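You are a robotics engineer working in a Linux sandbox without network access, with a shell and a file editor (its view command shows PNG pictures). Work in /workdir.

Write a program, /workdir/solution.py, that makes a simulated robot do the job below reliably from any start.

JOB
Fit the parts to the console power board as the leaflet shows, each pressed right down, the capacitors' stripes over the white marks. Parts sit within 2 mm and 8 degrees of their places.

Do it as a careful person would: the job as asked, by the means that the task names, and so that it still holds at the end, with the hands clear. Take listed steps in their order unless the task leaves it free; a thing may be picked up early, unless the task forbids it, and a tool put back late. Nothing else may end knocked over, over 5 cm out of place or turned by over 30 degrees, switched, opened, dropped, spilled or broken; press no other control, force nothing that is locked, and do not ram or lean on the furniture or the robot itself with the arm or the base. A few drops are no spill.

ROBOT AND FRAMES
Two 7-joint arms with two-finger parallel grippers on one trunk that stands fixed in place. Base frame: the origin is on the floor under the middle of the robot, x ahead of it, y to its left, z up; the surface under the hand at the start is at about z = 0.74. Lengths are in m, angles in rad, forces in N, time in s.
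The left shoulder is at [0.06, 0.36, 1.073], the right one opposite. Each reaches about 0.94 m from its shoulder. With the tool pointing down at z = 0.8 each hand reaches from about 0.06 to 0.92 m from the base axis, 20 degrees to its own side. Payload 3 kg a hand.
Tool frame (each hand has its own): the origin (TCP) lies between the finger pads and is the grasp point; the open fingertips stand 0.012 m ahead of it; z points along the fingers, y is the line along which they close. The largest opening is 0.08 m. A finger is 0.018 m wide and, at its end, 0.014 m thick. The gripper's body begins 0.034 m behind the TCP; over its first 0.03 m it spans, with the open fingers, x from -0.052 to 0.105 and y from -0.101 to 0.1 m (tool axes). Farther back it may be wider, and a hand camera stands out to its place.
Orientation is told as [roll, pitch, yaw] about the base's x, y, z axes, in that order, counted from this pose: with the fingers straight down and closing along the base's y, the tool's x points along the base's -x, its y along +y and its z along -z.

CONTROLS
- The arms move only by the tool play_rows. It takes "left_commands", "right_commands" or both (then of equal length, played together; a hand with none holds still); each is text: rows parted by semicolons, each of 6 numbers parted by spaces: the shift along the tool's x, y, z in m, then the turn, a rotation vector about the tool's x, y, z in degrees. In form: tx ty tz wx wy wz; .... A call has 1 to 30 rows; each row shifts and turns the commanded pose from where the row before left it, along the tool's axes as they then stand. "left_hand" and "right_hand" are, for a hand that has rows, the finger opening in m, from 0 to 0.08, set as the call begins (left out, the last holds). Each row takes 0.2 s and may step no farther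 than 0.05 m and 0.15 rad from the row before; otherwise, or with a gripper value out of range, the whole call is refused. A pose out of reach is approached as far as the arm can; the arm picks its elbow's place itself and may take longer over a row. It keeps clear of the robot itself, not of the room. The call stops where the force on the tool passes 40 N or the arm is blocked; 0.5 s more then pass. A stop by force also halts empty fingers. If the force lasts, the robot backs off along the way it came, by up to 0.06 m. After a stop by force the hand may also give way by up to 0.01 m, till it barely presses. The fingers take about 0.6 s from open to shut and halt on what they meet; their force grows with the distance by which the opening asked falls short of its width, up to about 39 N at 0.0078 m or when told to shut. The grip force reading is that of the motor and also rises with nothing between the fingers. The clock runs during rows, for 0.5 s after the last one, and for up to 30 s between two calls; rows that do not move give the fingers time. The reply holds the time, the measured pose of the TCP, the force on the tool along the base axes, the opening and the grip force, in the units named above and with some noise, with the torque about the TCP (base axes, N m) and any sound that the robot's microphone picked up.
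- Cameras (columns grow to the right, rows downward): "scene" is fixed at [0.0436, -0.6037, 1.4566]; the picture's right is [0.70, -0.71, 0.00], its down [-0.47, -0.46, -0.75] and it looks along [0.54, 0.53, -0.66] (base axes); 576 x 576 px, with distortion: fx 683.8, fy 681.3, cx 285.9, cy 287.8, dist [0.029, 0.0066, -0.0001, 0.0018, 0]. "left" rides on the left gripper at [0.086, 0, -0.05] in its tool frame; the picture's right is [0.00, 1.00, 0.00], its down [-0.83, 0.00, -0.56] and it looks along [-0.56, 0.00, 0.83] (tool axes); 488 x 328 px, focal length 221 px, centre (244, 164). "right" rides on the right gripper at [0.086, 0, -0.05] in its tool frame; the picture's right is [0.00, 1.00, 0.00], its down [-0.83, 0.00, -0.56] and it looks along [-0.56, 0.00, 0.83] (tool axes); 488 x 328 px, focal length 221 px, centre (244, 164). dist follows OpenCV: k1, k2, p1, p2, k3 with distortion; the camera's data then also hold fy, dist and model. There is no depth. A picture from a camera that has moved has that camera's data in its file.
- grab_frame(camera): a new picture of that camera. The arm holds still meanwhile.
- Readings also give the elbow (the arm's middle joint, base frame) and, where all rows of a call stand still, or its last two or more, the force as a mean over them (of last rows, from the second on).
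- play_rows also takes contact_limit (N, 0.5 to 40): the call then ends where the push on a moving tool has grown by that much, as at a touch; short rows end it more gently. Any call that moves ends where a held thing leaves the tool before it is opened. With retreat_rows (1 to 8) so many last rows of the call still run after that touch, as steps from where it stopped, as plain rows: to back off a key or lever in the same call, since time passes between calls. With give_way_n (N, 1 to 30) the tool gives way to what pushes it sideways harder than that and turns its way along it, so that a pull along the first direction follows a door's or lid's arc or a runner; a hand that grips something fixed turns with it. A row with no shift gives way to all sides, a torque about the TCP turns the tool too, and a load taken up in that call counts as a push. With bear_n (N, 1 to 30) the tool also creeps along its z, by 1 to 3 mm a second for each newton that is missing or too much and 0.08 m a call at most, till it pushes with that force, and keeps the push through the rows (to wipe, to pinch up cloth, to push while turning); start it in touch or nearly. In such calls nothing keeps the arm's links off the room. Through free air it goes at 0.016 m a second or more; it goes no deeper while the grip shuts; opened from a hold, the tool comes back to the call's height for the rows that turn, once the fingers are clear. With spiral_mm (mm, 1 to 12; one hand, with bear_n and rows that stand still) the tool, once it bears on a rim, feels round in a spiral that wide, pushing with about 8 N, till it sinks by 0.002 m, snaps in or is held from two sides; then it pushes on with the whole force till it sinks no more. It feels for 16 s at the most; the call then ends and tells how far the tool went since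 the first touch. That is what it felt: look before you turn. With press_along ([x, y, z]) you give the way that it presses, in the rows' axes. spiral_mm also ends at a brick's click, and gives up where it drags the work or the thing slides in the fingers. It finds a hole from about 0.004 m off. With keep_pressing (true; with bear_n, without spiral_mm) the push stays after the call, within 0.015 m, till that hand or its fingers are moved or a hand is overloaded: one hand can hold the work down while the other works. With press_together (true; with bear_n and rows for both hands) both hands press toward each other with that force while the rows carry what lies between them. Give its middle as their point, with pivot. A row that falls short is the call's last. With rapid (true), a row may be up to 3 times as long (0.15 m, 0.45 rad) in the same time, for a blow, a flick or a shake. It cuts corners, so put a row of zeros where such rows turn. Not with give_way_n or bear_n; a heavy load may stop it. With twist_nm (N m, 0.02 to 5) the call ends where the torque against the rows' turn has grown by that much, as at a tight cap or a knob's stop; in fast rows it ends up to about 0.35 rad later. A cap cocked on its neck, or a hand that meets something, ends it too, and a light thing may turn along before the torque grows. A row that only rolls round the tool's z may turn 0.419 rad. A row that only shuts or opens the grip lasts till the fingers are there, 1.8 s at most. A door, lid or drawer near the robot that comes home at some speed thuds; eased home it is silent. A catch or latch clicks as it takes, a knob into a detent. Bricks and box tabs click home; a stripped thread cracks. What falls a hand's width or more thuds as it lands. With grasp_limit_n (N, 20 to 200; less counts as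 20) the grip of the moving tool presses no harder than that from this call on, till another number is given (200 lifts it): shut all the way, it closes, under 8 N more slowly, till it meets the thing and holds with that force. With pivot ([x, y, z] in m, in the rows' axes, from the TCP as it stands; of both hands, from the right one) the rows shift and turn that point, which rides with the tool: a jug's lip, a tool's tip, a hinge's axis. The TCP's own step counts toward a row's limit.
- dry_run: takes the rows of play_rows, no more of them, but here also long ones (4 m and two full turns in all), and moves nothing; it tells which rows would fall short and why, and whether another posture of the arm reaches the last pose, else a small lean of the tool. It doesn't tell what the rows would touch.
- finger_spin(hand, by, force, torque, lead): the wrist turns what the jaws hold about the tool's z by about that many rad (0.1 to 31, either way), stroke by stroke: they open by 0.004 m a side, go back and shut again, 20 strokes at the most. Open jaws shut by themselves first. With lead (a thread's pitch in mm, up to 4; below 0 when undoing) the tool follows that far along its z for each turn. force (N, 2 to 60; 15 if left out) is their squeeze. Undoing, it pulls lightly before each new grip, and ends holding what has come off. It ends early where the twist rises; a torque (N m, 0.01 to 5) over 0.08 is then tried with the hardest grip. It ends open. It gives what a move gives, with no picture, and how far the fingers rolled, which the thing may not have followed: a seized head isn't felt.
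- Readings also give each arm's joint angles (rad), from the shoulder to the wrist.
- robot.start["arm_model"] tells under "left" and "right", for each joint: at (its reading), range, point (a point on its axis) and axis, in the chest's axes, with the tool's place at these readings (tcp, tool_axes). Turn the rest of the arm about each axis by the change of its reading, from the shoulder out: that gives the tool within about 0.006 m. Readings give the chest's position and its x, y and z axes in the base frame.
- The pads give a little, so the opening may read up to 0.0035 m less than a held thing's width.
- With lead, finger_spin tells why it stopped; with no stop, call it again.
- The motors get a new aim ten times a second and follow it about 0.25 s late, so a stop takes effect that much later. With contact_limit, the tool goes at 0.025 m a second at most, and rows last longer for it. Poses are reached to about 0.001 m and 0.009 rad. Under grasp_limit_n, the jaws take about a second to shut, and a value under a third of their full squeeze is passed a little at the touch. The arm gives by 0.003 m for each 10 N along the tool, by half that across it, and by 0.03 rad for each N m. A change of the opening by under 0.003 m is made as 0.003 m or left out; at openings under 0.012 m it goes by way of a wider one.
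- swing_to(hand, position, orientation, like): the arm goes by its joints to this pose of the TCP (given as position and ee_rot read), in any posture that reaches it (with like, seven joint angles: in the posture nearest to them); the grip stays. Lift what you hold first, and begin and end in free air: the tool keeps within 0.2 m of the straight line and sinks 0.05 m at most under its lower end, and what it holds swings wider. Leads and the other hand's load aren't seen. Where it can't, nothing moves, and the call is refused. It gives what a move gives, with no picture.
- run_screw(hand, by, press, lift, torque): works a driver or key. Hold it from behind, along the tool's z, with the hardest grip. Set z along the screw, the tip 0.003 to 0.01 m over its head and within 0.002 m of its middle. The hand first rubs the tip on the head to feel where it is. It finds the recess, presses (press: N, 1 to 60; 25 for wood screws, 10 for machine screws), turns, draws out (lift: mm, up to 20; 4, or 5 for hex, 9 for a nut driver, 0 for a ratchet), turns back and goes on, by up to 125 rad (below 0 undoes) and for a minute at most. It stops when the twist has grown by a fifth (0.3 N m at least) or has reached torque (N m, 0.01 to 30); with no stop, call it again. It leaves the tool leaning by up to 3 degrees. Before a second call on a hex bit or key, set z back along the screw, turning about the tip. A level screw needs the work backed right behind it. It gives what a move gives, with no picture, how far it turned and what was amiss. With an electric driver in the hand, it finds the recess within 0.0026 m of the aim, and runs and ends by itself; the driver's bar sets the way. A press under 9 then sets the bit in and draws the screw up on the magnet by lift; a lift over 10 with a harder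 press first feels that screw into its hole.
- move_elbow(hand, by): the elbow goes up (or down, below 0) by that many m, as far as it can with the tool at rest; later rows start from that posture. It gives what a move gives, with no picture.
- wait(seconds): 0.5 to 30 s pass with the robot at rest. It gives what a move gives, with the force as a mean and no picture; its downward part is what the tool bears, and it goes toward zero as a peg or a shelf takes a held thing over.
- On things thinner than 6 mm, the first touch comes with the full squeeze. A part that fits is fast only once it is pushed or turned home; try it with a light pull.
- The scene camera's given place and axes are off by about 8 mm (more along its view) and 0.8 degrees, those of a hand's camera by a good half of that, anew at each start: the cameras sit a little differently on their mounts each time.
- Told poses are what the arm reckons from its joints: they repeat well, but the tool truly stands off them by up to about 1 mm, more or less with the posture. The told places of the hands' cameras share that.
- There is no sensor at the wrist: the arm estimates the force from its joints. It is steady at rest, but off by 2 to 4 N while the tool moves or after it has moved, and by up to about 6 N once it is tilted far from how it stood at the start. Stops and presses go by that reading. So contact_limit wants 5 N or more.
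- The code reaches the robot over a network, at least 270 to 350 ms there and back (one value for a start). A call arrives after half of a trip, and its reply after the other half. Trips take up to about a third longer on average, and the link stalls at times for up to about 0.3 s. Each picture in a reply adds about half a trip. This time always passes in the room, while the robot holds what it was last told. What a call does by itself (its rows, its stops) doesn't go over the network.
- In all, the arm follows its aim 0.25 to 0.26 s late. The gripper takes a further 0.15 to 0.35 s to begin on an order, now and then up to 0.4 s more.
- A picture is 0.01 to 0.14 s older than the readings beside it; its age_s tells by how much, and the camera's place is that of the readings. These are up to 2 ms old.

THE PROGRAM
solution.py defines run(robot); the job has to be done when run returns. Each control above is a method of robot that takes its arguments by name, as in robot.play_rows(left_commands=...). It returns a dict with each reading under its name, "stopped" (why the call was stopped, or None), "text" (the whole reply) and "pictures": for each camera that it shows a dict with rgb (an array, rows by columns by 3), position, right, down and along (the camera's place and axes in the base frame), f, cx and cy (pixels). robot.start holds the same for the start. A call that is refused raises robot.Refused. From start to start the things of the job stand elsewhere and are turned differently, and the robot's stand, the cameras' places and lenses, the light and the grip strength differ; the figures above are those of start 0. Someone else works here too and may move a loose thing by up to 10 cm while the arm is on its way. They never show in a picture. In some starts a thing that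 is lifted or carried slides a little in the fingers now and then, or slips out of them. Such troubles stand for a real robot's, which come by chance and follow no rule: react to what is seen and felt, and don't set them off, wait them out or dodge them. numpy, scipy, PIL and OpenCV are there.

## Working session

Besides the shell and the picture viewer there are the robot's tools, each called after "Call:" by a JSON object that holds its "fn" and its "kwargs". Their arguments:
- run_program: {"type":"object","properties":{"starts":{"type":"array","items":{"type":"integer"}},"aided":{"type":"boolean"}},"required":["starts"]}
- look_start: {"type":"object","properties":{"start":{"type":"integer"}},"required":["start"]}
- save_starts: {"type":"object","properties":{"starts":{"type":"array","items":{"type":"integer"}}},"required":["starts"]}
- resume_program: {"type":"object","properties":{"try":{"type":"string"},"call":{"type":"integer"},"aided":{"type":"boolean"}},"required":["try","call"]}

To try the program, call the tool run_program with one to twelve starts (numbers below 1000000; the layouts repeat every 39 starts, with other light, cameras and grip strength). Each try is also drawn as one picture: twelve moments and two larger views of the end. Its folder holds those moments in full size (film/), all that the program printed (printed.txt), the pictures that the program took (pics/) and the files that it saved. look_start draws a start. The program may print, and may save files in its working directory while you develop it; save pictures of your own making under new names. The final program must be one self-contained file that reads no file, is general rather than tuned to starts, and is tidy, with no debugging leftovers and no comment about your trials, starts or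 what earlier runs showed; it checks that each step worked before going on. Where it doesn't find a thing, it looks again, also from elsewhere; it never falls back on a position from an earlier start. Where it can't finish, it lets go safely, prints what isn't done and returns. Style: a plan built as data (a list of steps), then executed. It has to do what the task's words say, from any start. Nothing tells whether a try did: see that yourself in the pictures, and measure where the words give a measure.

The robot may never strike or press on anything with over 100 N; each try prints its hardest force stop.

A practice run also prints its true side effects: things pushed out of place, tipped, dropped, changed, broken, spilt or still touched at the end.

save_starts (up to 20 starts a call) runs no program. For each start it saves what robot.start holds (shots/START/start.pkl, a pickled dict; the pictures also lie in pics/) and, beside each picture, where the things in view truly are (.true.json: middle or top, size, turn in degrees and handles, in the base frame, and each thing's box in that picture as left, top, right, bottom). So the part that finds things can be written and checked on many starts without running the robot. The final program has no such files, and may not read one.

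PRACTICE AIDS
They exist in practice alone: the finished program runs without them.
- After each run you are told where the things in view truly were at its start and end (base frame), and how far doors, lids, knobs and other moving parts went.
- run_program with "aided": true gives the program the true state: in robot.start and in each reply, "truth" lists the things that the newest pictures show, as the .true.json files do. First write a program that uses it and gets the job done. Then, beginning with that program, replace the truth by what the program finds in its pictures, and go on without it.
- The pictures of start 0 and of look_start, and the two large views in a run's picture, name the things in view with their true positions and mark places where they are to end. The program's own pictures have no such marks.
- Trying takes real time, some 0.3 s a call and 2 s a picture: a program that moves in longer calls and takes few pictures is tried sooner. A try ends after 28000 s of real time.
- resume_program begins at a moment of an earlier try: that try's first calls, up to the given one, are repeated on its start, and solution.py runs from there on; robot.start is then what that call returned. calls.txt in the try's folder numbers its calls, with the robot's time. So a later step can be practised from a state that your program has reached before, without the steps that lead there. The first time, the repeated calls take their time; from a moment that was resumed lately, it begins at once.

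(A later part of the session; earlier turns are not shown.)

View /workdir/v/a.png

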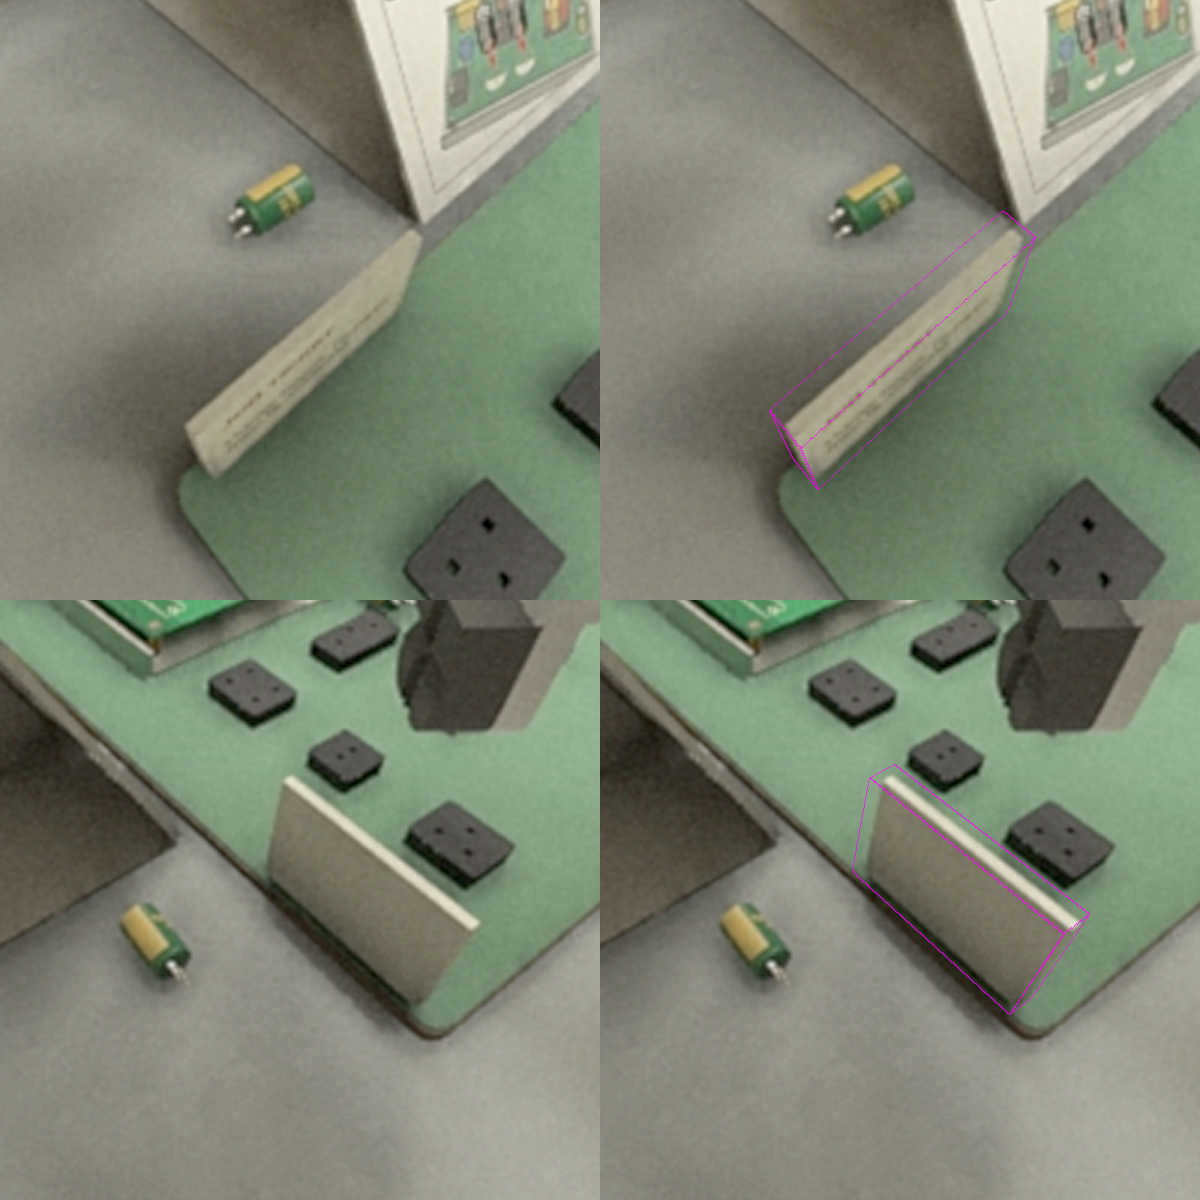

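```bash
cd /workdir && wc -l src/*.py && grep -n "TICKET" src/*.py
```

```text
    22 src/00_head.py
    68 src/10_geom.py
   198 src/20_models.py
   188 src/30_board.py
   215 src/40_fit.py
   151 src/50_search.py
    98 src/60_solids.py
   225 src/65_arms.py
   294 src/70_bench.py
   299 src/75_grasps.py
   173 src/80_work.py
   297 src/85_fitter.py
    27 src/99_run.py
  2255 total
src/70_bench.py:5:MAT_BOX, TICKET_BOX = (330, 150, (-8, 0)), ((-319, -241), (140, 151), (0, 47))
src/70_bench.py:6:TRAY_SOLIDS = sum((solid(*sides) for sides in PAD_BOXES + [MAT_BOX, TICKET_BOX]), solid(900, (-178, 600), (-40, -8)))
src/70_bench.py:8:                   + box(*TICKET_BOX, "other") + box((-462, 500), (-173, 330), (-9, -8), "table"))
```

```bash
cd /workdir && cat src/00_head.py src/10_geom.py src/20_models.py
```

```text
"""Fit the thirteen parts to the console power board in the order of the leaflet.

Poses are 4 x 4 matrices in the base frame, in metres; the shape tables are in millimetres.
A part's own frame has its origin in the middle of the underside of its body, z up (the pins
point along -z), and x and y along the board's x and y when it is fitted.
"""
import itertools
from contextlib import suppress
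from dataclasses import dataclass, replace
from functools import cache

import cv2
import numpy as np
from scipy.optimize import least_squares
from scipy.spatial.transform import Rotation

MM = 1e-3
HANDS = ("left", "right")
OTHER = {"left": "right", "right": "left"}
SIDE = {"left": 1.0, "right": -1.0}
X, Y, Z = np.eye(3)


# ---------------------------------------------------------------------------------- geometry

FINGERS_DOWN = np.diag([-1.0, 1.0, -1.0])


def pose(position=(0, 0, 0), rotation=None):
    T = np.eye(4)
    T[:3, 3] = position
    if rotation is not None:
        T[:3, :3] = rotation
    return T


def inverse(T):
    return pose(-T[:3, :3].T @ T[:3, 3], T[:3, :3].T)


def apply(T, points):
    return np.asarray(points) @ T[:3, :3].T + T[:3, 3]


def turn(axis, degrees):
    """Rotation matrix about a unit axis."""
    return cv2.Rodrigues(np.asarray(axis, float) * np.radians(degrees))[0]


def from_vector(v):
    """Pose from a shift and a rotation vector."""
    return pose(v[:3], cv2.Rodrigues(np.array(v[3:], float))[0])


def to_vector(T):
    return np.r_[T[:3, 3], Rotation.from_matrix(T[:3, :3]).as_rotvec()]


def angle_between(A, B):
    """Angle in degrees between the orientations of two poses."""
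    return np.degrees(np.arccos(np.clip((np.sum(A[:3, :3] * B[:3, :3]) - 1) / 2, -1, 1)))


def distance(A, B):
    return np.linalg.norm(A[:3, 3] - B[:3, 3])


def shifted(T, shift):
    """The pose moved along the base axes."""
    return pose(T[:3, 3] + shift, T[:3, :3])


def frame(z, x):
    """Rotation with this z axis and its x axis as near to x as can be."""
    z = np.asarray(z, float) / np.linalg.norm(z)
    x = np.asarray(x, float) - np.dot(x, z) * z
    x /= np.linalg.norm(x)
    return np.column_stack([x, np.cross(z, x), z])


def pointing(yaw=0.0, pitch=0.0):
    """Tool orientation: fingers down, pitched (camera up is positive), then yawed."""
    return turn(Z, yaw) @ turn(Y, pitch) @ FINGERS_DOWN


def between(A, B, share):
    """The pose at that share of the straight way from A to B."""
    spin = Rotation.from_matrix(A[:3, :3].T @ B[:3, :3]).as_rotvec()
    return pose(A[:3, 3] + share * (B[:3, 3] - A[:3, 3]), A[:3, :3] @ cv2.Rodrigues(share * spin)[0])


# -------------------------------------------------------------------------- shapes of things

# Colour of each material beside the mat, and how much darker or brighter it may show.
MATERIALS = {
    "mat": ((0.78, 1.00, 0.75), 0.55, 1.2),
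    "table": ((1.10, 1.10, 1.08), 0.6, 1.2),
    "black": ((0.50, 0.48, 0.49), 0.3, 1.4),
    "white": ((1.65, 1.60, 1.45), 0.5, 1.15),
    "metal": ((1.35, 1.33, 1.28), 0.5, 1.5),
    "pin": ((1.40, 1.35, 1.18), 0.55, 1.5),
    "mirror": ((1.10, 1.20, 1.05), 0.5, 1.6),
    "yellow": ((1.50, 1.22, 0.25), 0.5, 1.25),
    "gold": ((1.25, 1.10, 0.50), 0.5, 1.25),
    "red": ((1.35, 0.38, 0.35), 0.5, 1.25),
    "copper": ((1.05, 0.45, 0.15), 0.45, 1.3),
    "brown": ((1.15, 0.80, 0.50), 0.5, 1.2),
    "blue": ((0.35, 0.70, 1.25), 0.45, 1.25),
    "green": ((0.36, 0.80, 0.42), 0.45, 1.25),
    "stripe": ((1.30, 1.30, 1.20), 0.5, 1.25),
    "white print": ((0.90, 0.88, 0.85), 0.5, 1.3),
    "gold print": ((0.75, 0.92, 0.45), 0.5, 1.25),
    "grey": ((1.00, 0.99, 0.94), 0.1, 2.2),
    "finger": ((1.30, 1.30, 1.30), 0.35, 1.5),
}
PIN_LENGTH = 7.0


def prism(axis, outline, low, high, material, ends=None, smooth=False):
    """Faces of a convex prism; the outline runs anticlockwise in the two axes after `axis`.

    A face is (corners, material, group); the faces of a group are taken to shade alike."""
    outline = np.asarray(outline, float)
    lower, upper = (np.roll(np.column_stack([np.full(len(outline), h), outline]), axis, 1) for h in (low, high))
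    faces = [(upper, ends or material, None), (lower[::-1], material, None)]
    for i in range(len(outline)):
        corners = np.array([lower[i - 1], lower[i], upper[i], upper[i - 1]])
        faces.append((corners, material, "round" if smooth else None))
    return faces


def box(x, y, z, material):
    """Faces of a box; a side given as one number reaches that far both ways."""
    (x0, x1), (y0, y1), (z0, z1) = ((-s, s) if np.isscalar(s) else s for s in (x, y, z))
    return prism(2, [(x0, y0), (x1, y0), (x1, y1), (x0, y1)], z0, z1, material)


def ring(radius, count, centre=(0, 0)):
    arc = 2 * np.pi * (np.arange(count) + 0.5) / count
    return np.add(centre, radius * np.column_stack([np.cos(arc), np.sin(arc)]))


def rounded(half_a, half_b, radius, centre=(0, 0)):
    corners = ring(radius * 1.03, 12)
    return corners + np.sign(corners) * (half_a - radius, half_b - radius) + centre


def sleeve_print(radius, middle, spread, low, high, material):
    """A patch on the side of an upright can, `spread` degrees to both sides of `middle`."""
    arc = np.radians(np.linspace(middle - spread, middle + spread, 7))
    rim = (radius + 0.1) * np.column_stack([np.cos(arc), np.sin(arc)])
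    return [(np.array([[*a, low], [*b, low], [*b, high], [*a, high]]), material, f"print {middle}")
            for a, b in zip(rim, rim[1:])]


def can(radius, height, sleeve, stripe, text):
    return (prism(2, ring(radius, 24), 0, height, sleeve, smooth=True)
            + prism(2, ring(0.8 * radius, 12), height, height + 0.1, "mirror")[:1]
            + sleeve_print(radius, -90, 25, 0.14 * height, height, stripe)
            + sleeve_print(radius, 0, 42, 0.48 * height, 0.8 * height, text)
            + sleeve_print(radius, 180, 42, 0.48 * height, 0.8 * height, text))


class Shape:
    """Faces made ready for drawing."""

    def __init__(self, faces):
        self.corners = np.vstack([corners for corners, _, _ in faces]) * MM
        ends = np.cumsum([len(corners) for corners, _, _ in faces])
        self.spans = list(zip(np.r_[0, ends[:-1]], ends))
        normals = np.array([np.cross(c[1] - c[0], c[2] - c[1]) for c, _, _ in faces], float)
        self.normals = normals / np.linalg.norm(normals, axis=1, keepdims=True)
        self.anchors = self.corners[[first for first, _ in self.spans]]
        keys = [(material, group or tuple(np.round(normal, 1) + 0))
                for (_, material, group), normal in zip(faces, self.normals)]
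        groups = list(dict.fromkeys(keys))
        self.labels = np.array([groups.index(key) + 1 for key in keys])
        self.materials = [material for material, _ in groups]
        self.is_pin = np.array([False] + [material == "pin" for material in self.materials], np.uint8)


@dataclass
class Kind:
    """One kind of part: the size of its body, its pins and its looks."""
    size: tuple
    pins: tuple
    faces: list
    distinct: float                 # the share of its outline that it usually explains in a picture
    round: bool = False
    either_way: bool = False        # it looks and fits the same after half a turn
    flats: tuple = None             # the boxes whose sides the fingers meet, closing along x and along y

    def __post_init__(self):
        self.flats = self.flats or ((self.size[0] / 2, self.size[1] / 2, (0, self.size[2])),) * 2
        legs = [(corners, material, "round") for pin in self.pins for corners, material, _ in
                prism(2, ring(0.8, 6, pin), 0.4 - PIN_LENGTH, 0, "pin")]
        self.shape = Shape(self.faces + legs)
        self.middle = np.array([0, 0, self.size[2] / 2]) * MM


KINDS = {
    "output connector": Kind(
        (12, 26, 14), ((0, -8), (0, 0), (0, 8)),
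        box(5.9, 12.7, (0, 14), "white") + box((5.9, 8), 3.8, (6, 11.5), "brown")
        + box(3.1, 10.5, (14, 14.1), "black")[:1], 0.55,
        flats=(((-6, 8), 3.8, (6, 11.5)), (6, 13, (0, 14)))),
    "mains connector": Kind(
        (18, 24, 16), ((5, -7), (5, 7), (-5, 0)),
        box(8.6, 11.6, (0, 15.7), "black") + box((-8.2, -4.2), 10.8, (15.7, 15.9), "white")[:1], 0.3),
    "film capacitor": Kind(
        (26, 11, 19), ((-11.25, 0), (11.25, 0)),
        box(13, 5.5, (0, 19), "yellow"), 0.6, either_way=True),
    "disc varistor": Kind(
        (18, 6, 20), ((-5, 0), (5, 0)),
        prism(1, ring(9, 16, (11, 0)), -2, 2, "blue", smooth=True)
        + prism(1, ring(7.8, 16, (11, 0)), -3, 3, "blue", smooth=True)
        + box(7, 2, (0, 5), "blue"), 0.4,
        either_way=True, flats=((9, 2, (9, 13)), (6.5, 3, (5, 18)))),
    "bridge rectifier": Kind(
        (22, 6, 19), ((-7.5, 0), (-2.5, 0), (2.5, 0), (7.5, 0)),
        prism(1, [(0, -11), (15, -11), (19, -7), (19, 11), (0, 11)], -2.5, 2.5, "black")
        + box((-6.5, -0.5), 2.2, (18.9, 19.1), "red"), 0.12,
        flats=((11, 2.5, (0, 15)), (11, 2.5, (0, 19)))),
    "copper choke": Kind(
        (26, 20, 25), ((-9, -6.5), (-9, 6.5), (9, -6.5), (9, 6.5)),
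        box(13, 10, (0, 2.5), "black") + box((-12, -9.5), 7, (2.5, 24), "black")
        + box((9.5, 12), 7, (2.5, 24), "black") + box(1.2, 10, (2.5, 25), "white")
        + prism(0, ring(9, 16, (0, 14)), -9.5, 9.5, "copper", smooth=True), 0.4,
        either_way=True, flats=((12, 7, (0, 24)), (2, 10, (0, 25)))),
    "transformer": Kind(
        (34, 30, 28), ((-13, -11), (-13, 11), (13, -5), (13, 5)),
        box(17, 15, (0, 3), "black") + prism(2, rounded(16, 10.5, 4), 3, 24, "red", smooth=True)
        + box(6, 15, (3, 28), "yellow") + box((-13.5, -9), 6.5, (23.9, 24.1), "white"), 0.48,
        flats=((16, 7, (3, 24)), (6, 15, (0, 28)))),
    "small capacitor": Kind(
        (16, 16, 25), ((0, -3.75), (0, 3.75)),
        can(8, 25, "green", "gold", "gold print"), 0.2, round=True),
    "transistor heat sink": Kind(
        (36, 14, 32), ((-12.5, 0), (12.5, 0), (0, -4.5)),
        box(18, (-2, 1), (0, 32), "metal") + box(6, (-7, -2), (3, 19), "black")
        + [face for x in np.linspace(-17.3, 17.3, 7) for face in box((x - 0.7, x + 0.7), (1, 9), (0, 32), "metal")], 0.4,
        flats=((18, (-2, 9), (0, 32)), (18, (-7, 9), (0, 32)))),
    "large capacitor": Kind(
        (22, 22, 36), ((0, -5), (0, 5)),
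        can(11, 36, "black", "stripe", "white print"), 0.22, round=True),
}

# The footprints printed on the board, from the middle of its upper face.
PLACES = {
    "J2": ("output connector", (99, 2)),
    "J1": ("mains connector", (-96, -34)),
    "C1": ("film capacitor", (-88, 40)),
    "RV1": ("disc varistor", (-90, 4)),
    "D1": ("bridge rectifier", (-44, 2)),
    "L1": ("copper choke", (-44, 38)),
    "T1": ("transformer", (26, -4)),
    "C4": ("small capacitor", (68, 36)),
    "C5": ("small capacitor", (68, 2)),
    "C6": ("small capacitor", (68, -32)),
    "Q1": ("transistor heat sink", (12, 42)),
    "C2": ("large capacitor", (-54, -34)),
    "C3": ("large capacitor", (-16, -34)),
}


# The tray, from the middle of its mat: its foam pads (middle, size) and the ticket on it.
TRAY_HALF = np.array([0.33, 0.15])
MAT_THICKNESS, PAD_HEIGHT, BOARD_HEIGHT = 8 * MM, 9 * MM, 18 * MM
PADS = [((-280, 80), (32, 26)), ((-220, 80), (24, 24)), ((-160, 80), (34, 28)), ((160, 80), (24, 24)),
        ((220, 80), (19, 34)), ((-220, 10), (30, 30)), ((-160, 10), (22, 44)), ((160, 10), (42, 38)),
        ((220, 10), (30, 30)), ((-220, -60), (26, 14)), ((-160, -60), (24, 24)), ((160, -60), (30, 14)),
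        ((220, -60), (34, 22))]
BOARD_HALF = np.array([0.119, 0.069])


def finger_shape(opening):
    """Both fingers in the tool frame."""
    tip = [(-6, -8.7), (9.3, -8.7), (12, -6), (12, 6), (9.3, 8.7), (-6, 8.7)]
    faces = []
    for side in (1, -1):
        gap = opening / MM / 2
        for low, high, material in ((0, 8.6, "black"), (8.6, 14.3, "finger")):
            faces += prism(1, tip, *sorted(side * (gap + y) for y in (low, high)), material)
        for outline, half in (([(19, -26), (26, -26), (14.5, -6), (8, -6)], 9.5),
                              ([(13, -40), (26, -40), (26, -26), (13, -26)], 10.5)):
            faces += prism(0, ((np.array(outline) + (gap, 0)) * (side, 1))[::side], -half, half, "finger")
    return Shape(faces)
```

```bash
cd /workdir && cat src/30_board.py src/40_fit.py
```

```text
# ------------------------------------------------------------------------ pictures and board


@dataclass
class View:
    """One picture of a hand's camera, with the pose and opening of that hand."""
    hand: str
    rgb: np.ndarray
    lens: np.ndarray            # f, cx, cy
    told: np.ndarray            # the camera's pose as the robot tells it
    camera: np.ndarray          # the same with the error of the mount taken out
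    tool: np.ndarray
    opening: float
    colours: np.ndarray = None  # the picture without the camera's cast
    hidden: np.ndarray = None   # inverse depth of what may stand in front of a part
    ground: np.ndarray = None   # which of GROUNDS each pixel shows where no part lies

    def project(self, points, camera=None):
        """Pixels of base-frame points, and their depths."""
        local = apply(inverse(self.camera if camera is None else camera), points)
        depth = np.maximum(local[..., 2], 1e-3)
        return self.lens[0] * local[..., :2] / depth[..., None] + self.lens[1:], local[..., 2]

    def sample(self, image, points):
        """The image's values at base-frame points, and whether each point is in the picture."""
        pixels, depths = self.project(points)
        limits = np.array(image.shape[1::-1]) - 1
        inside = np.all((pixels > 0) & (pixels < limits), -1) & (depths > 0.02)
        at = np.clip(np.round(pixels), 0, limits).astype(int)
        inside &= self.hidden[at[..., 1], at[..., 0]] * depths < 1
        return image[at[..., 1], at[..., 0]], inside

    def flat(self, image, plane, centre, half, step):
        """The image as it falls on the z = 0 plane of a pose: columns along x, rows along y."""
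        size = np.round(2 * np.asarray(half) / step).astype(int) + 1
        grid = np.array([[step, 0, centre[0] - half[0]], [0, step, centre[1] - half[1]], [0, 0, 1]])
        f, cx, cy = self.lens
        local = (inverse(self.camera) @ plane)[:3, [0, 1, 3]]
        warp = np.array([[f, 0, cx], [0, f, cy], [0, 0, 1]]) @ local @ grid
        return cv2.warpPerspective(image, warp, tuple(size), flags=cv2.INTER_LINEAR | cv2.WARP_INVERSE_MAP)


def print_of_board(centre, half, step, angle=0.0):
    """The board's white print and the rims of its holes, drawn round a point of it."""
    fine = 4
    size = np.round(2 * np.asarray(half) / step).astype(int) + 1
    image = np.zeros((size[1] * fine, size[0] * fine), np.uint8)
    spin = turn(Z, angle)[:2, :2]

    def pixels(points):
        cells = ((np.asarray(points) * MM - centre) @ spin.T + half) / step
        return np.round(((cells + 0.5) * fine - 0.5) * 16).astype(np.int32)

    arc = np.radians(np.arange(0, 361, 10))
    circle = np.column_stack([np.cos(arc), np.sin(arc)])
    line = max(1, round(0.7 * MM / step * fine))
    for kind, spot in PLACES.values():
        part = KINDS[kind]
        reach = np.array(part.size[:2]) / 2 + (1.1 if part.round else 0.8)
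        if part.round:
            cv2.polylines(image, [pixels(spot + reach * circle)], True, 200, line, shift=4)
            cv2.fillPoly(image, [pixels(spot + reach * circle[18:])], 255, shift=4)
        else:
            box = reach * [[-1, -1], [1, -1], [1, 1], [-1, 1]]
            cv2.polylines(image, [pixels(spot + box)], True, 200, line, shift=4)
        for pin in part.pins:
            cv2.fillPoly(image, [pixels(np.add(spot, pin) + 2.2 * circle)], 190, shift=4)
            cv2.fillPoly(image, [pixels(np.add(spot, pin) + 1.25 * circle)], 0, shift=4)
    return cv2.resize(image, tuple(size), interpolation=cv2.INTER_AREA).astype(np.float32)


def whiteness(view):
    """Bright where the picture is neither green nor dark."""
    return view.rgb[..., 0].astype(np.float32)


def band_pass(image, fine, coarse):
    return cv2.GaussianBlur(image, (0, 0), fine) - cv2.GaussianBlur(image, (0, 0), coarse)


def search_board(view, height):
    """Best match of the board's print anywhere in a picture: its pose and the score."""
    step, half, span = 2 * MM, np.array([0.115, 0.115]), np.array([0.45, 0.45])
    axis = view.camera[:3, 2]
    centre = (view.camera[:3, 3] + axis * (height - view.camera[2, 3]) / axis[2])[:2]
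    flat = view.flat(cv2.GaussianBlur(whiteness(view), (0, 0), 0.7), pose((0, 0, height)), centre, span, step)
    flat = np.clip(band_pass(flat, 0.8, 4), -25, 25)
    best = (0.0, None)
    for angle in np.arange(0, 360, 3):
        model = band_pass(print_of_board(np.zeros(2), half, step, angle), 0.8, 4)
        scores = cv2.matchTemplate(flat, np.clip(model, -40, 40), cv2.TM_CCORR)
        _, score, _, spot = cv2.minMaxLoc(scores)
        if score > best[0]:
            best = (score, angle, spot, np.clip(model, -40, 40))
    _, angle, (column, row), model = best
    patch = flat[row:row + model.shape[0], column:column + model.shape[1]][np.abs(model) > 2]
    score = np.corrcoef(patch, model[np.abs(model) > 2])[0, 1]
    middle = centre - span + half + np.array([column, row]) * step
    return pose((*middle, height), turn(Z, angle)), score


def match_print(view, board, centre, half, reach, step=0.25 * MM):
    """Where a patch of the board's print shows: its offset in the board's plane, and the score."""
    half = np.round(np.asarray(half) / step) * step
    reach = round(reach / step) * step
    depth = view.project(apply(board, [*centre, 0]))[1]
    blur = max(0.75 * depth / view.lens[0] / step, 0.6)
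    coarse = 3 * MM / step
    margin = round(2 * coarse)
    model = band_pass(print_of_board(centre, half + margin * step, step), blur, coarse)
    seen = view.flat(whiteness(view), board, centre, half + reach + margin * step, step)
    if view.ground is None:
        seen = band_pass(seen, 0.6, coarse)
    else:
        bare = cv2.erode((view.hidden == 0).astype(np.float32), np.ones((5, 5), np.uint8))
        around = view.flat(bare, board, centre, half + reach + margin * step, step)
        seen = around * (blurred(seen, 0.6) - blurred(seen * around, coarse) / (blurred(around, coarse) + 1e-3))
        model *= view.flat(bare, board, centre, half + margin * step, step)
    inner = np.s_[margin:-margin, margin:-margin]
    scores = cv2.matchTemplate(seen[inner], model[inner], cv2.TM_CCOEFF_NORMED)
    _, score, _, (column, row) = cv2.minMaxLoc(scores)
    if not (0 < column < scores.shape[1] - 1 and 0 < row < scores.shape[0] - 1):
        return np.zeros(2), 0.0
    peak = []
    for index, (low, top, high) in ((column, scores[row, column - 1:column + 2]), (row, scores[row - 1:row + 2, column])):
        peak.append(index + 0.5 * (low - high) / min(low - 2 * top + high, -1e-9))
    return np.array(peak) * step - reach, score


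def board_marks(view, board, coarse):
    """Points of the board and the pixels at which they show: whole footprints, or single holes."""
    points, pixels = [], []
    for kind, spot in PLACES.values():
        part = KINDS[kind]
        if coarse:
            patches = [(np.array(spot) * MM, (np.array(part.size[:2]) / 2 + 3) * MM, 9 * MM, 0.5 * MM, 0.5)]
        else:
            patches = [(np.add(spot, pin) * MM, np.full(2, 2.75 * MM), 1.5 * MM, 0.25 * MM, 0.65) for pin in part.pins]
        for centre, half, reach, step, least in patches:
            offset, score = match_print(view, board, centre, half, reach, step)
            if score > least:
                points.append([*centre, 0])
                pixels.append(view.project(apply(board, [*(centre + offset), 0]))[0])
    return np.reshape(points, (-1, 3)), np.reshape(pixels, (-1, 2))


def sight_board(view, board):
    """The board's holes in one picture, from a rough pose: points and pixels, or None."""
    for coarse in (True, False, False):
        points, pixels = board_marks(view, board, coarse)
        if len(points) < (5 if coarse else 12):
            return None
        prior = np.array([0.02, 0.02, 0.01, 0.02, 0.02, 0.1])

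        def errors(v):
            seen = view.project(apply(board @ from_vector(v), points))[0]
            return np.r_[(seen - pixels).ravel(), 0.3 * v / prior]

        fit = least_squares(errors, np.zeros(6), loss="soft_l1", f_scale=0.4, x_scale=prior)
        board = board @ from_vector(fit.x)
    good = np.hypot(*fit.fun[:-6].reshape(-1, 2).T) < 0.8
    return (points[good], pixels[good], board) if good.sum() >= 12 else None


def calibrate(sightings, board, fingers):
    """The board's pose and the error of each camera's mount.

    `sightings` are views of the board, each of which may stand off its told pose by a little, as the arms do.
    `fingers` gives for each hand the grasp point as told and as seen, both in its camera's frame."""
    mount_spread = np.array([5 * MM] * 3 + [0.01] * 3)
    arm_spread = np.array([0.4 * MM] * 3 + [0.001] * 3)
    board_spread = np.array([0.05, 0.05, 0.02, 0.002, 0.002, 0.2])
    spread = np.vstack([board_spread, mount_spread, mount_spread] + [arm_spread] * len(sightings))

    def errors(values):
        steps = values.reshape(-1, 6) * spread
        found = board @ from_vector(steps[0])
        out = [values]
        for (view, points, pixels), own in zip(sightings, steps[3:]):
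            camera = view.told @ from_vector(steps[1 + HANDS.index(view.hand)] + own)
            out.append((view.project(apply(found, points), camera)[0] - pixels).ravel() / 0.25)
        for hand, (told, seen) in fingers.items():
            out.append((apply(from_vector(steps[1 + HANDS.index(hand)]), seen) - told) / (0.25 * MM))
        return np.concatenate(out)

    steps = least_squares(errors, np.zeros(spread.size), method="lm").x.reshape(-1, 6) * spread
    return board @ from_vector(steps[0]), {hand: from_vector(steps[1 + i]) for i, hand in enumerate(HANDS)}

# ----------------------------------------------------------------- fitting shapes to pictures


NEAREST = 0.01
GROUNDS = ("beyond", "other", "table", "mat", "pad", "board")


def cut_off(corners):
    """What is left of a face, given in a camera's frame, in front of the lens."""
    kept = []
    for a, b in zip(corners, np.roll(corners, -1, 0)):
        if a[2] >= NEAREST:
            kept.append(a)
        if (a[2] < NEAREST) != (b[2] < NEAREST):
            kept.append(a + (b - a) * (NEAREST - a[2]) / (b[2] - a[2]))
    return np.reshape(kept, (-1, 3))


def draw(shape, local, lens, window, fine=1):
    """Labels and inverse depths of a shape, posed in a camera's frame, in a window of pixels."""
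    left, top, width, height = window
    f = lens[0] * fine
    centre = (lens[1:] - (left, top) + 0.5) * fine - 0.5

    def fixed_point(points):
        return np.round(16 * (f * points[:, :2] / np.maximum(points[:, 2:], NEAREST) + centre)).astype(np.int32)

    corners = apply(local, shape.corners)
    fixed, all_in_front = fixed_point(corners), corners[:, 2].min() >= NEAREST
    normals = shape.normals @ local[:3, :3].T
    levels = np.sum(normals * apply(local, shape.anchors), axis=1)
    labels = np.zeros((height * fine, width * fine), np.uint8)
    nearness = np.zeros(labels.shape, np.float32)
    columns = ((np.arange(width * fine) - centre[0]) / f).astype(np.float32)
    rows = ((np.arange(height * fine) - centre[1]) / f).astype(np.float32)
    for index in np.flatnonzero(levels < -2e-4):
        span = slice(*shape.spans[index])
        outline = fixed[span] if all_in_front else fixed_point(cut_off(corners[span]))
        if len(outline) < 3:
            continue
        x0, y0 = np.maximum(outline.min(0) >> 4, 0)
        x1, y1 = np.minimum((outline.max(0) >> 4) + 2, labels.shape[::-1])
        if x1 <= x0 or y1 <= y0:
            continue
        mask = np.zeros((y1 - y0, x1 - x0), np.uint8)
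        cv2.fillConvexPoly(mask, outline - (x0 << 4, y0 << 4), 1, shift=4)
        a, b, c = (normals[index] / levels[index]).astype(np.float32)
        near = (a * columns[x0:x1] + c) + (b * rows[y0:y1])[:, None]
        front = (near > nearness[y0:y1, x0:x1]) & mask.view(bool)
        np.copyto(nearness[y0:y1, x0:x1], near, where=front)
        np.copyto(labels[y0:y1, x0:x1], np.uint8(shape.labels[index]), where=front)
    return labels, nearness


def blurred(image, sigma):
    return cv2.GaussianBlur(image, (0, 0), sigma, borderType=cv2.BORDER_REPLICATE)


def filled_in(image, known, sigma):
    """The image smoothed over its known pixels and carried on into the others."""
    weight = known.astype(np.float32)
    stack = np.dstack([image * weight[..., None], weight])
    total = blurred(stack, sigma)
    for share in (1e-2, 1e-4, 1e-6):
        stack = cv2.resize(stack, None, fx=0.4, fy=0.4, interpolation=cv2.INTER_AREA)
        total += share * cv2.resize(blurred(stack, sigma), weight.shape[::-1], interpolation=cv2.INTER_LINEAR)
        if min(stack.shape[:2]) < 3:
            break
    return total[..., :-1] / (total[..., -1:] + 1e-12)


def contrast(change, colour):
    """A change of colour in units of what shading and grain can cause: brightness and two hues."""
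    level = colour.mean(-1) + 0.02
    step = change.mean(-1)
    hue = change - (step / level)[..., None] * colour
    hue_spread = 0.06 + 0.06 * level
    return np.stack([step / (0.05 + 0.13 * level), (hue[..., 0] - hue[..., 1]) / hue_spread,
                     (hue[..., 2] - 0.5 * (hue[..., 0] + hue[..., 1])) / (1.4 * hue_spread)], -1)


def mismatch(seen, expected):
    """From 0 for like colours to 1 for unlike ones."""
    square = np.sum(contrast(seen - expected, expected) ** 2, -1)
    return square / (square + 4)


def nearest_shade(seen, material, play=0.0):
    """The colour nearest to the one seen that the material can have."""
    colour, darkest, brightest = MATERIALS[material]
    colour = np.array(colour, np.float32)
    shade = np.clip(seen.mean(-1, keepdims=True) / colour.mean(), darkest, brightest)
    limit = play * shade * colour.mean()
    return shade * colour + np.clip(seen - shade * colour, -limit, limit)


def mat_colour(views):
    """The colour in which a camera shows the mat, which then serves as its grey card."""
    pixels = np.vstack([blurred(view.rgb.astype(np.float32), 2)[::4, ::4].reshape(-1, 3) for view in views]) + 1
    ratios = pixels / pixels[:, 1:2]
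    usual = np.array(MATERIALS["mat"][0])
    for reach in (0.12, 0.06, 0.04):
        green = np.all(np.abs(ratios - usual) < reach, axis=1) & (pixels[:, 1] > 30)
        usual = np.median(ratios[green], 0)
    return usual * np.median(pixels[green, 1])


def balanced(rgb, card, even_out):
    """The picture in the colours of MATERIALS; `even_out` also lifts the shadows that lie on the mat."""
    mat = np.array(MATERIALS["mat"][0], np.float32)
    image = rgb * (mat / card).astype(np.float32)
    if even_out:
        small = cv2.resize(image, None, fx=0.25, fy=0.25, interpolation=cv2.INTER_AREA)
        green = np.all(np.abs(small / (small[..., 1:2] + 1e-3) - mat) < 0.045, axis=-1) & (small[..., 1] > 0.35)
        green = cv2.erode(green.astype(np.uint8), np.ones((3, 3), np.uint8)).astype(np.float32)
        sums = blurred(np.dstack([green * small[..., 1], green]), 4)
        sums += 0.03 * blurred(sums, 16) + 1e-4
        image /= cv2.resize(sums[..., 0] / sums[..., 1], image.shape[1::-1])[..., None]
    return image


def finger_nearness(view, tool, opening):
    """Inverse depth of a hand's fingers over the whole picture, drawn a little too large."""
    window = (0, 0, *view.rgb.shape[1::-1])
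    nearness = draw(finger_shape(opening), inverse(view.camera) @ tool, view.lens, window)[1]
    return cv2.dilate(nearness, np.ones((3, 3), np.uint8))


def compare(shape, T, view, soften=0.0, steps=True):
    """How well a posed shape explains a picture.

    Returns four areas in mm2 (what it explains better than the surroundings would, what it covers, and
    the same two for its pins alone), and the normal equations for a step of the pose in the base frame."""
    fine = 2 if soften else 3
    sigma = np.hypot(0.75, soften)
    rim = int(1.5 + 1.5 * sigma)
    local = inverse(view.camera) @ T
    pixels, depths = view.project(apply(T, shape.corners))
    x0, y0 = np.maximum(pixels.min(0) - rim - 5, 0).astype(int)
    x1, y1 = np.minimum(pixels.max(0) + rim + 6, view.rgb.shape[1::-1]).astype(int)
    if depths.min() < 0.03 or x1 - x0 < 20 or y1 - y0 < 20:
        return np.zeros(4), np.zeros((6, 6)), np.zeros(6)
    size = (x1 - x0, y1 - y0)
    labels, nearness = draw(shape, local, view.lens, (x0, y0, *size), fine)
    sharp = view.colours[y0:y1, x0:x1]
    seen = blurred(sharp, soften) if soften else sharp
    coarse = labels[fine // 2::fine, fine // 2::fine]
    nearness = nearness[fine // 2::fine, fine // 2::fine]
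    around = np.ones((2 * rim + 1,) * 2, np.uint8)
    reach = cv2.dilate(nearness, around)
    nearness = np.where(nearness > 0, cv2.dilate(nearness, around[:3, :3]), reach)
    usable = (reach > 0) & ~(view.hidden[y0:y1, x0:x1] > nearness)

    inner = cv2.erode(coarse, around[:3, :3]) == cv2.dilate(coarse, around[:3, :3])
    weight = ((0.03 + inner) * usable).ravel()
    count = len(shape.materials) + 1
    total = np.bincount(coarse.ravel(), weight, count) + 1e-6
    means = np.column_stack([np.bincount(coarse.ravel(), weight * sharp[..., c].ravel(), count) for c in range(3)])
    table = np.zeros((count, 4), np.float32)
    for label, material in enumerate(shape.materials, 1):
        table[label] = (*nearest_shade(means[label] / total[label], material, 0.07), 1)
    layer = blurred(cv2.resize(table[labels], size, interpolation=cv2.INTER_AREA), sigma)
    behind = filled_in(sharp, reach == 0, 2.0)[usable]
    seen, cover = seen[usable], layer[usable][:, 3]
    expected = layer[usable][:, :3] + (1 - cover[:, None]) * behind
    depth = 1 / nearness[usable]
    cell = (depth / view.lens[0] / MM) ** 2
    without, within = mismatch(seen, behind), mismatch(seen, expected)
    if view.ground is not None:
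        for ground, material in (("pad", "black"), ("other", "grey")):
            on = view.ground[y0:y1, x0:x1][usable] == GROUNDS.index(ground)
            seen_odd, expected_odd = (mismatch(c[on], nearest_shade(c[on], material, 0.04)) for c in (seen, expected))
            without[on] = np.minimum(without[on], seen_odd)
            within[on] = np.minimum(within[on], np.maximum(seen_odd, expected_odd))
    by_pins = cv2.dilate(shape.is_pin[coarse], around[:3, :3])[usable]
    areas = np.array([np.sum(cell * values * where) for where in (1, by_pins) for values in (without - within, cover)])
    if not steps:
        return areas, None, None

    rows, columns = np.nonzero(usable)
    rays = np.column_stack([(columns + x0 - view.lens[1]) / view.lens[0],
                            (rows + y0 - view.lens[2]) / view.lens[0], np.ones(len(rows))])
    slopes = []
    for dx, dy in ((1, 0), (0, 1)):
        slope = cv2.Sobel(layer, cv2.CV_32F, dx, dy, ksize=1, scale=0.5)[usable]
        slopes.append(contrast(slope[:, :3] - slope[:, 3:] * behind, expected))
    error = contrast(seen - expected, expected)
    trust = 1 / (1 + np.sum(error ** 2, -1) / 4)
    along = np.stack([slopes[0], slopes[1], -slopes[0] * rays[:, :1] - slopes[1] * rays[:, 1:2]], -1)
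    along = -(along * (view.lens[0] / depth)[:, None, None]) @ view.camera[:3, :3].T
    lever = apply(view.camera, rays * depth[:, None]) - apply(T, shape.corners.mean(0))
    jacobian = np.concatenate([along, np.cross(lever[:, None], along)], -1)
    jacobian = (jacobian * np.sqrt(trust)[:, None, None]).reshape(-1, 6)
    error = (error * np.sqrt(trust)[:, None]).ravel()
    return areas, jacobian.T @ jacobian, jacobian.T @ error


def fit_shape(shape, T, views, spread=(5, 5, 3, 15, 15, 30), axes=np.eye(3), stages=(2, 2, 2, 1, 1, 1, 0, 0, 0, 0)):
    """The pose near T at which a shape fits the pictures best, and the areas of `compare` for each picture.

    `spread` is the doubt about T along and about the given axes, in mm and degrees."""
    centre = shape.corners.mean(0)
    basis = np.kron(np.eye(2), axes)
    scale = np.r_[np.array(spread[:3]) * MM, np.radians(spread[3:])]
    prior = basis @ np.diag(60 / scale ** 2) @ basis.T
    start = T
    for soften in stages:
        results = [compare(shape, T, view, soften) for view in views]
        off = np.r_[apply(T, centre) - apply(start, centre), to_vector(T @ inverse(start))[3:]]
        step = 1.4 * np.linalg.solve(sum(r[1] for r in results) + 1.4 * prior, sum(r[2] for r in results) - prior @ off)
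        step /= max(1.0, np.linalg.norm(step[:3]) / (2 * MM), np.linalg.norm(step[3:]) / 0.2)
        T = pose(apply(T, centre)) @ from_vector(step) @ pose(-apply(T, centre)) @ T
    return T, np.array([compare(shape, T, view, steps=False)[0] for view in views])
```

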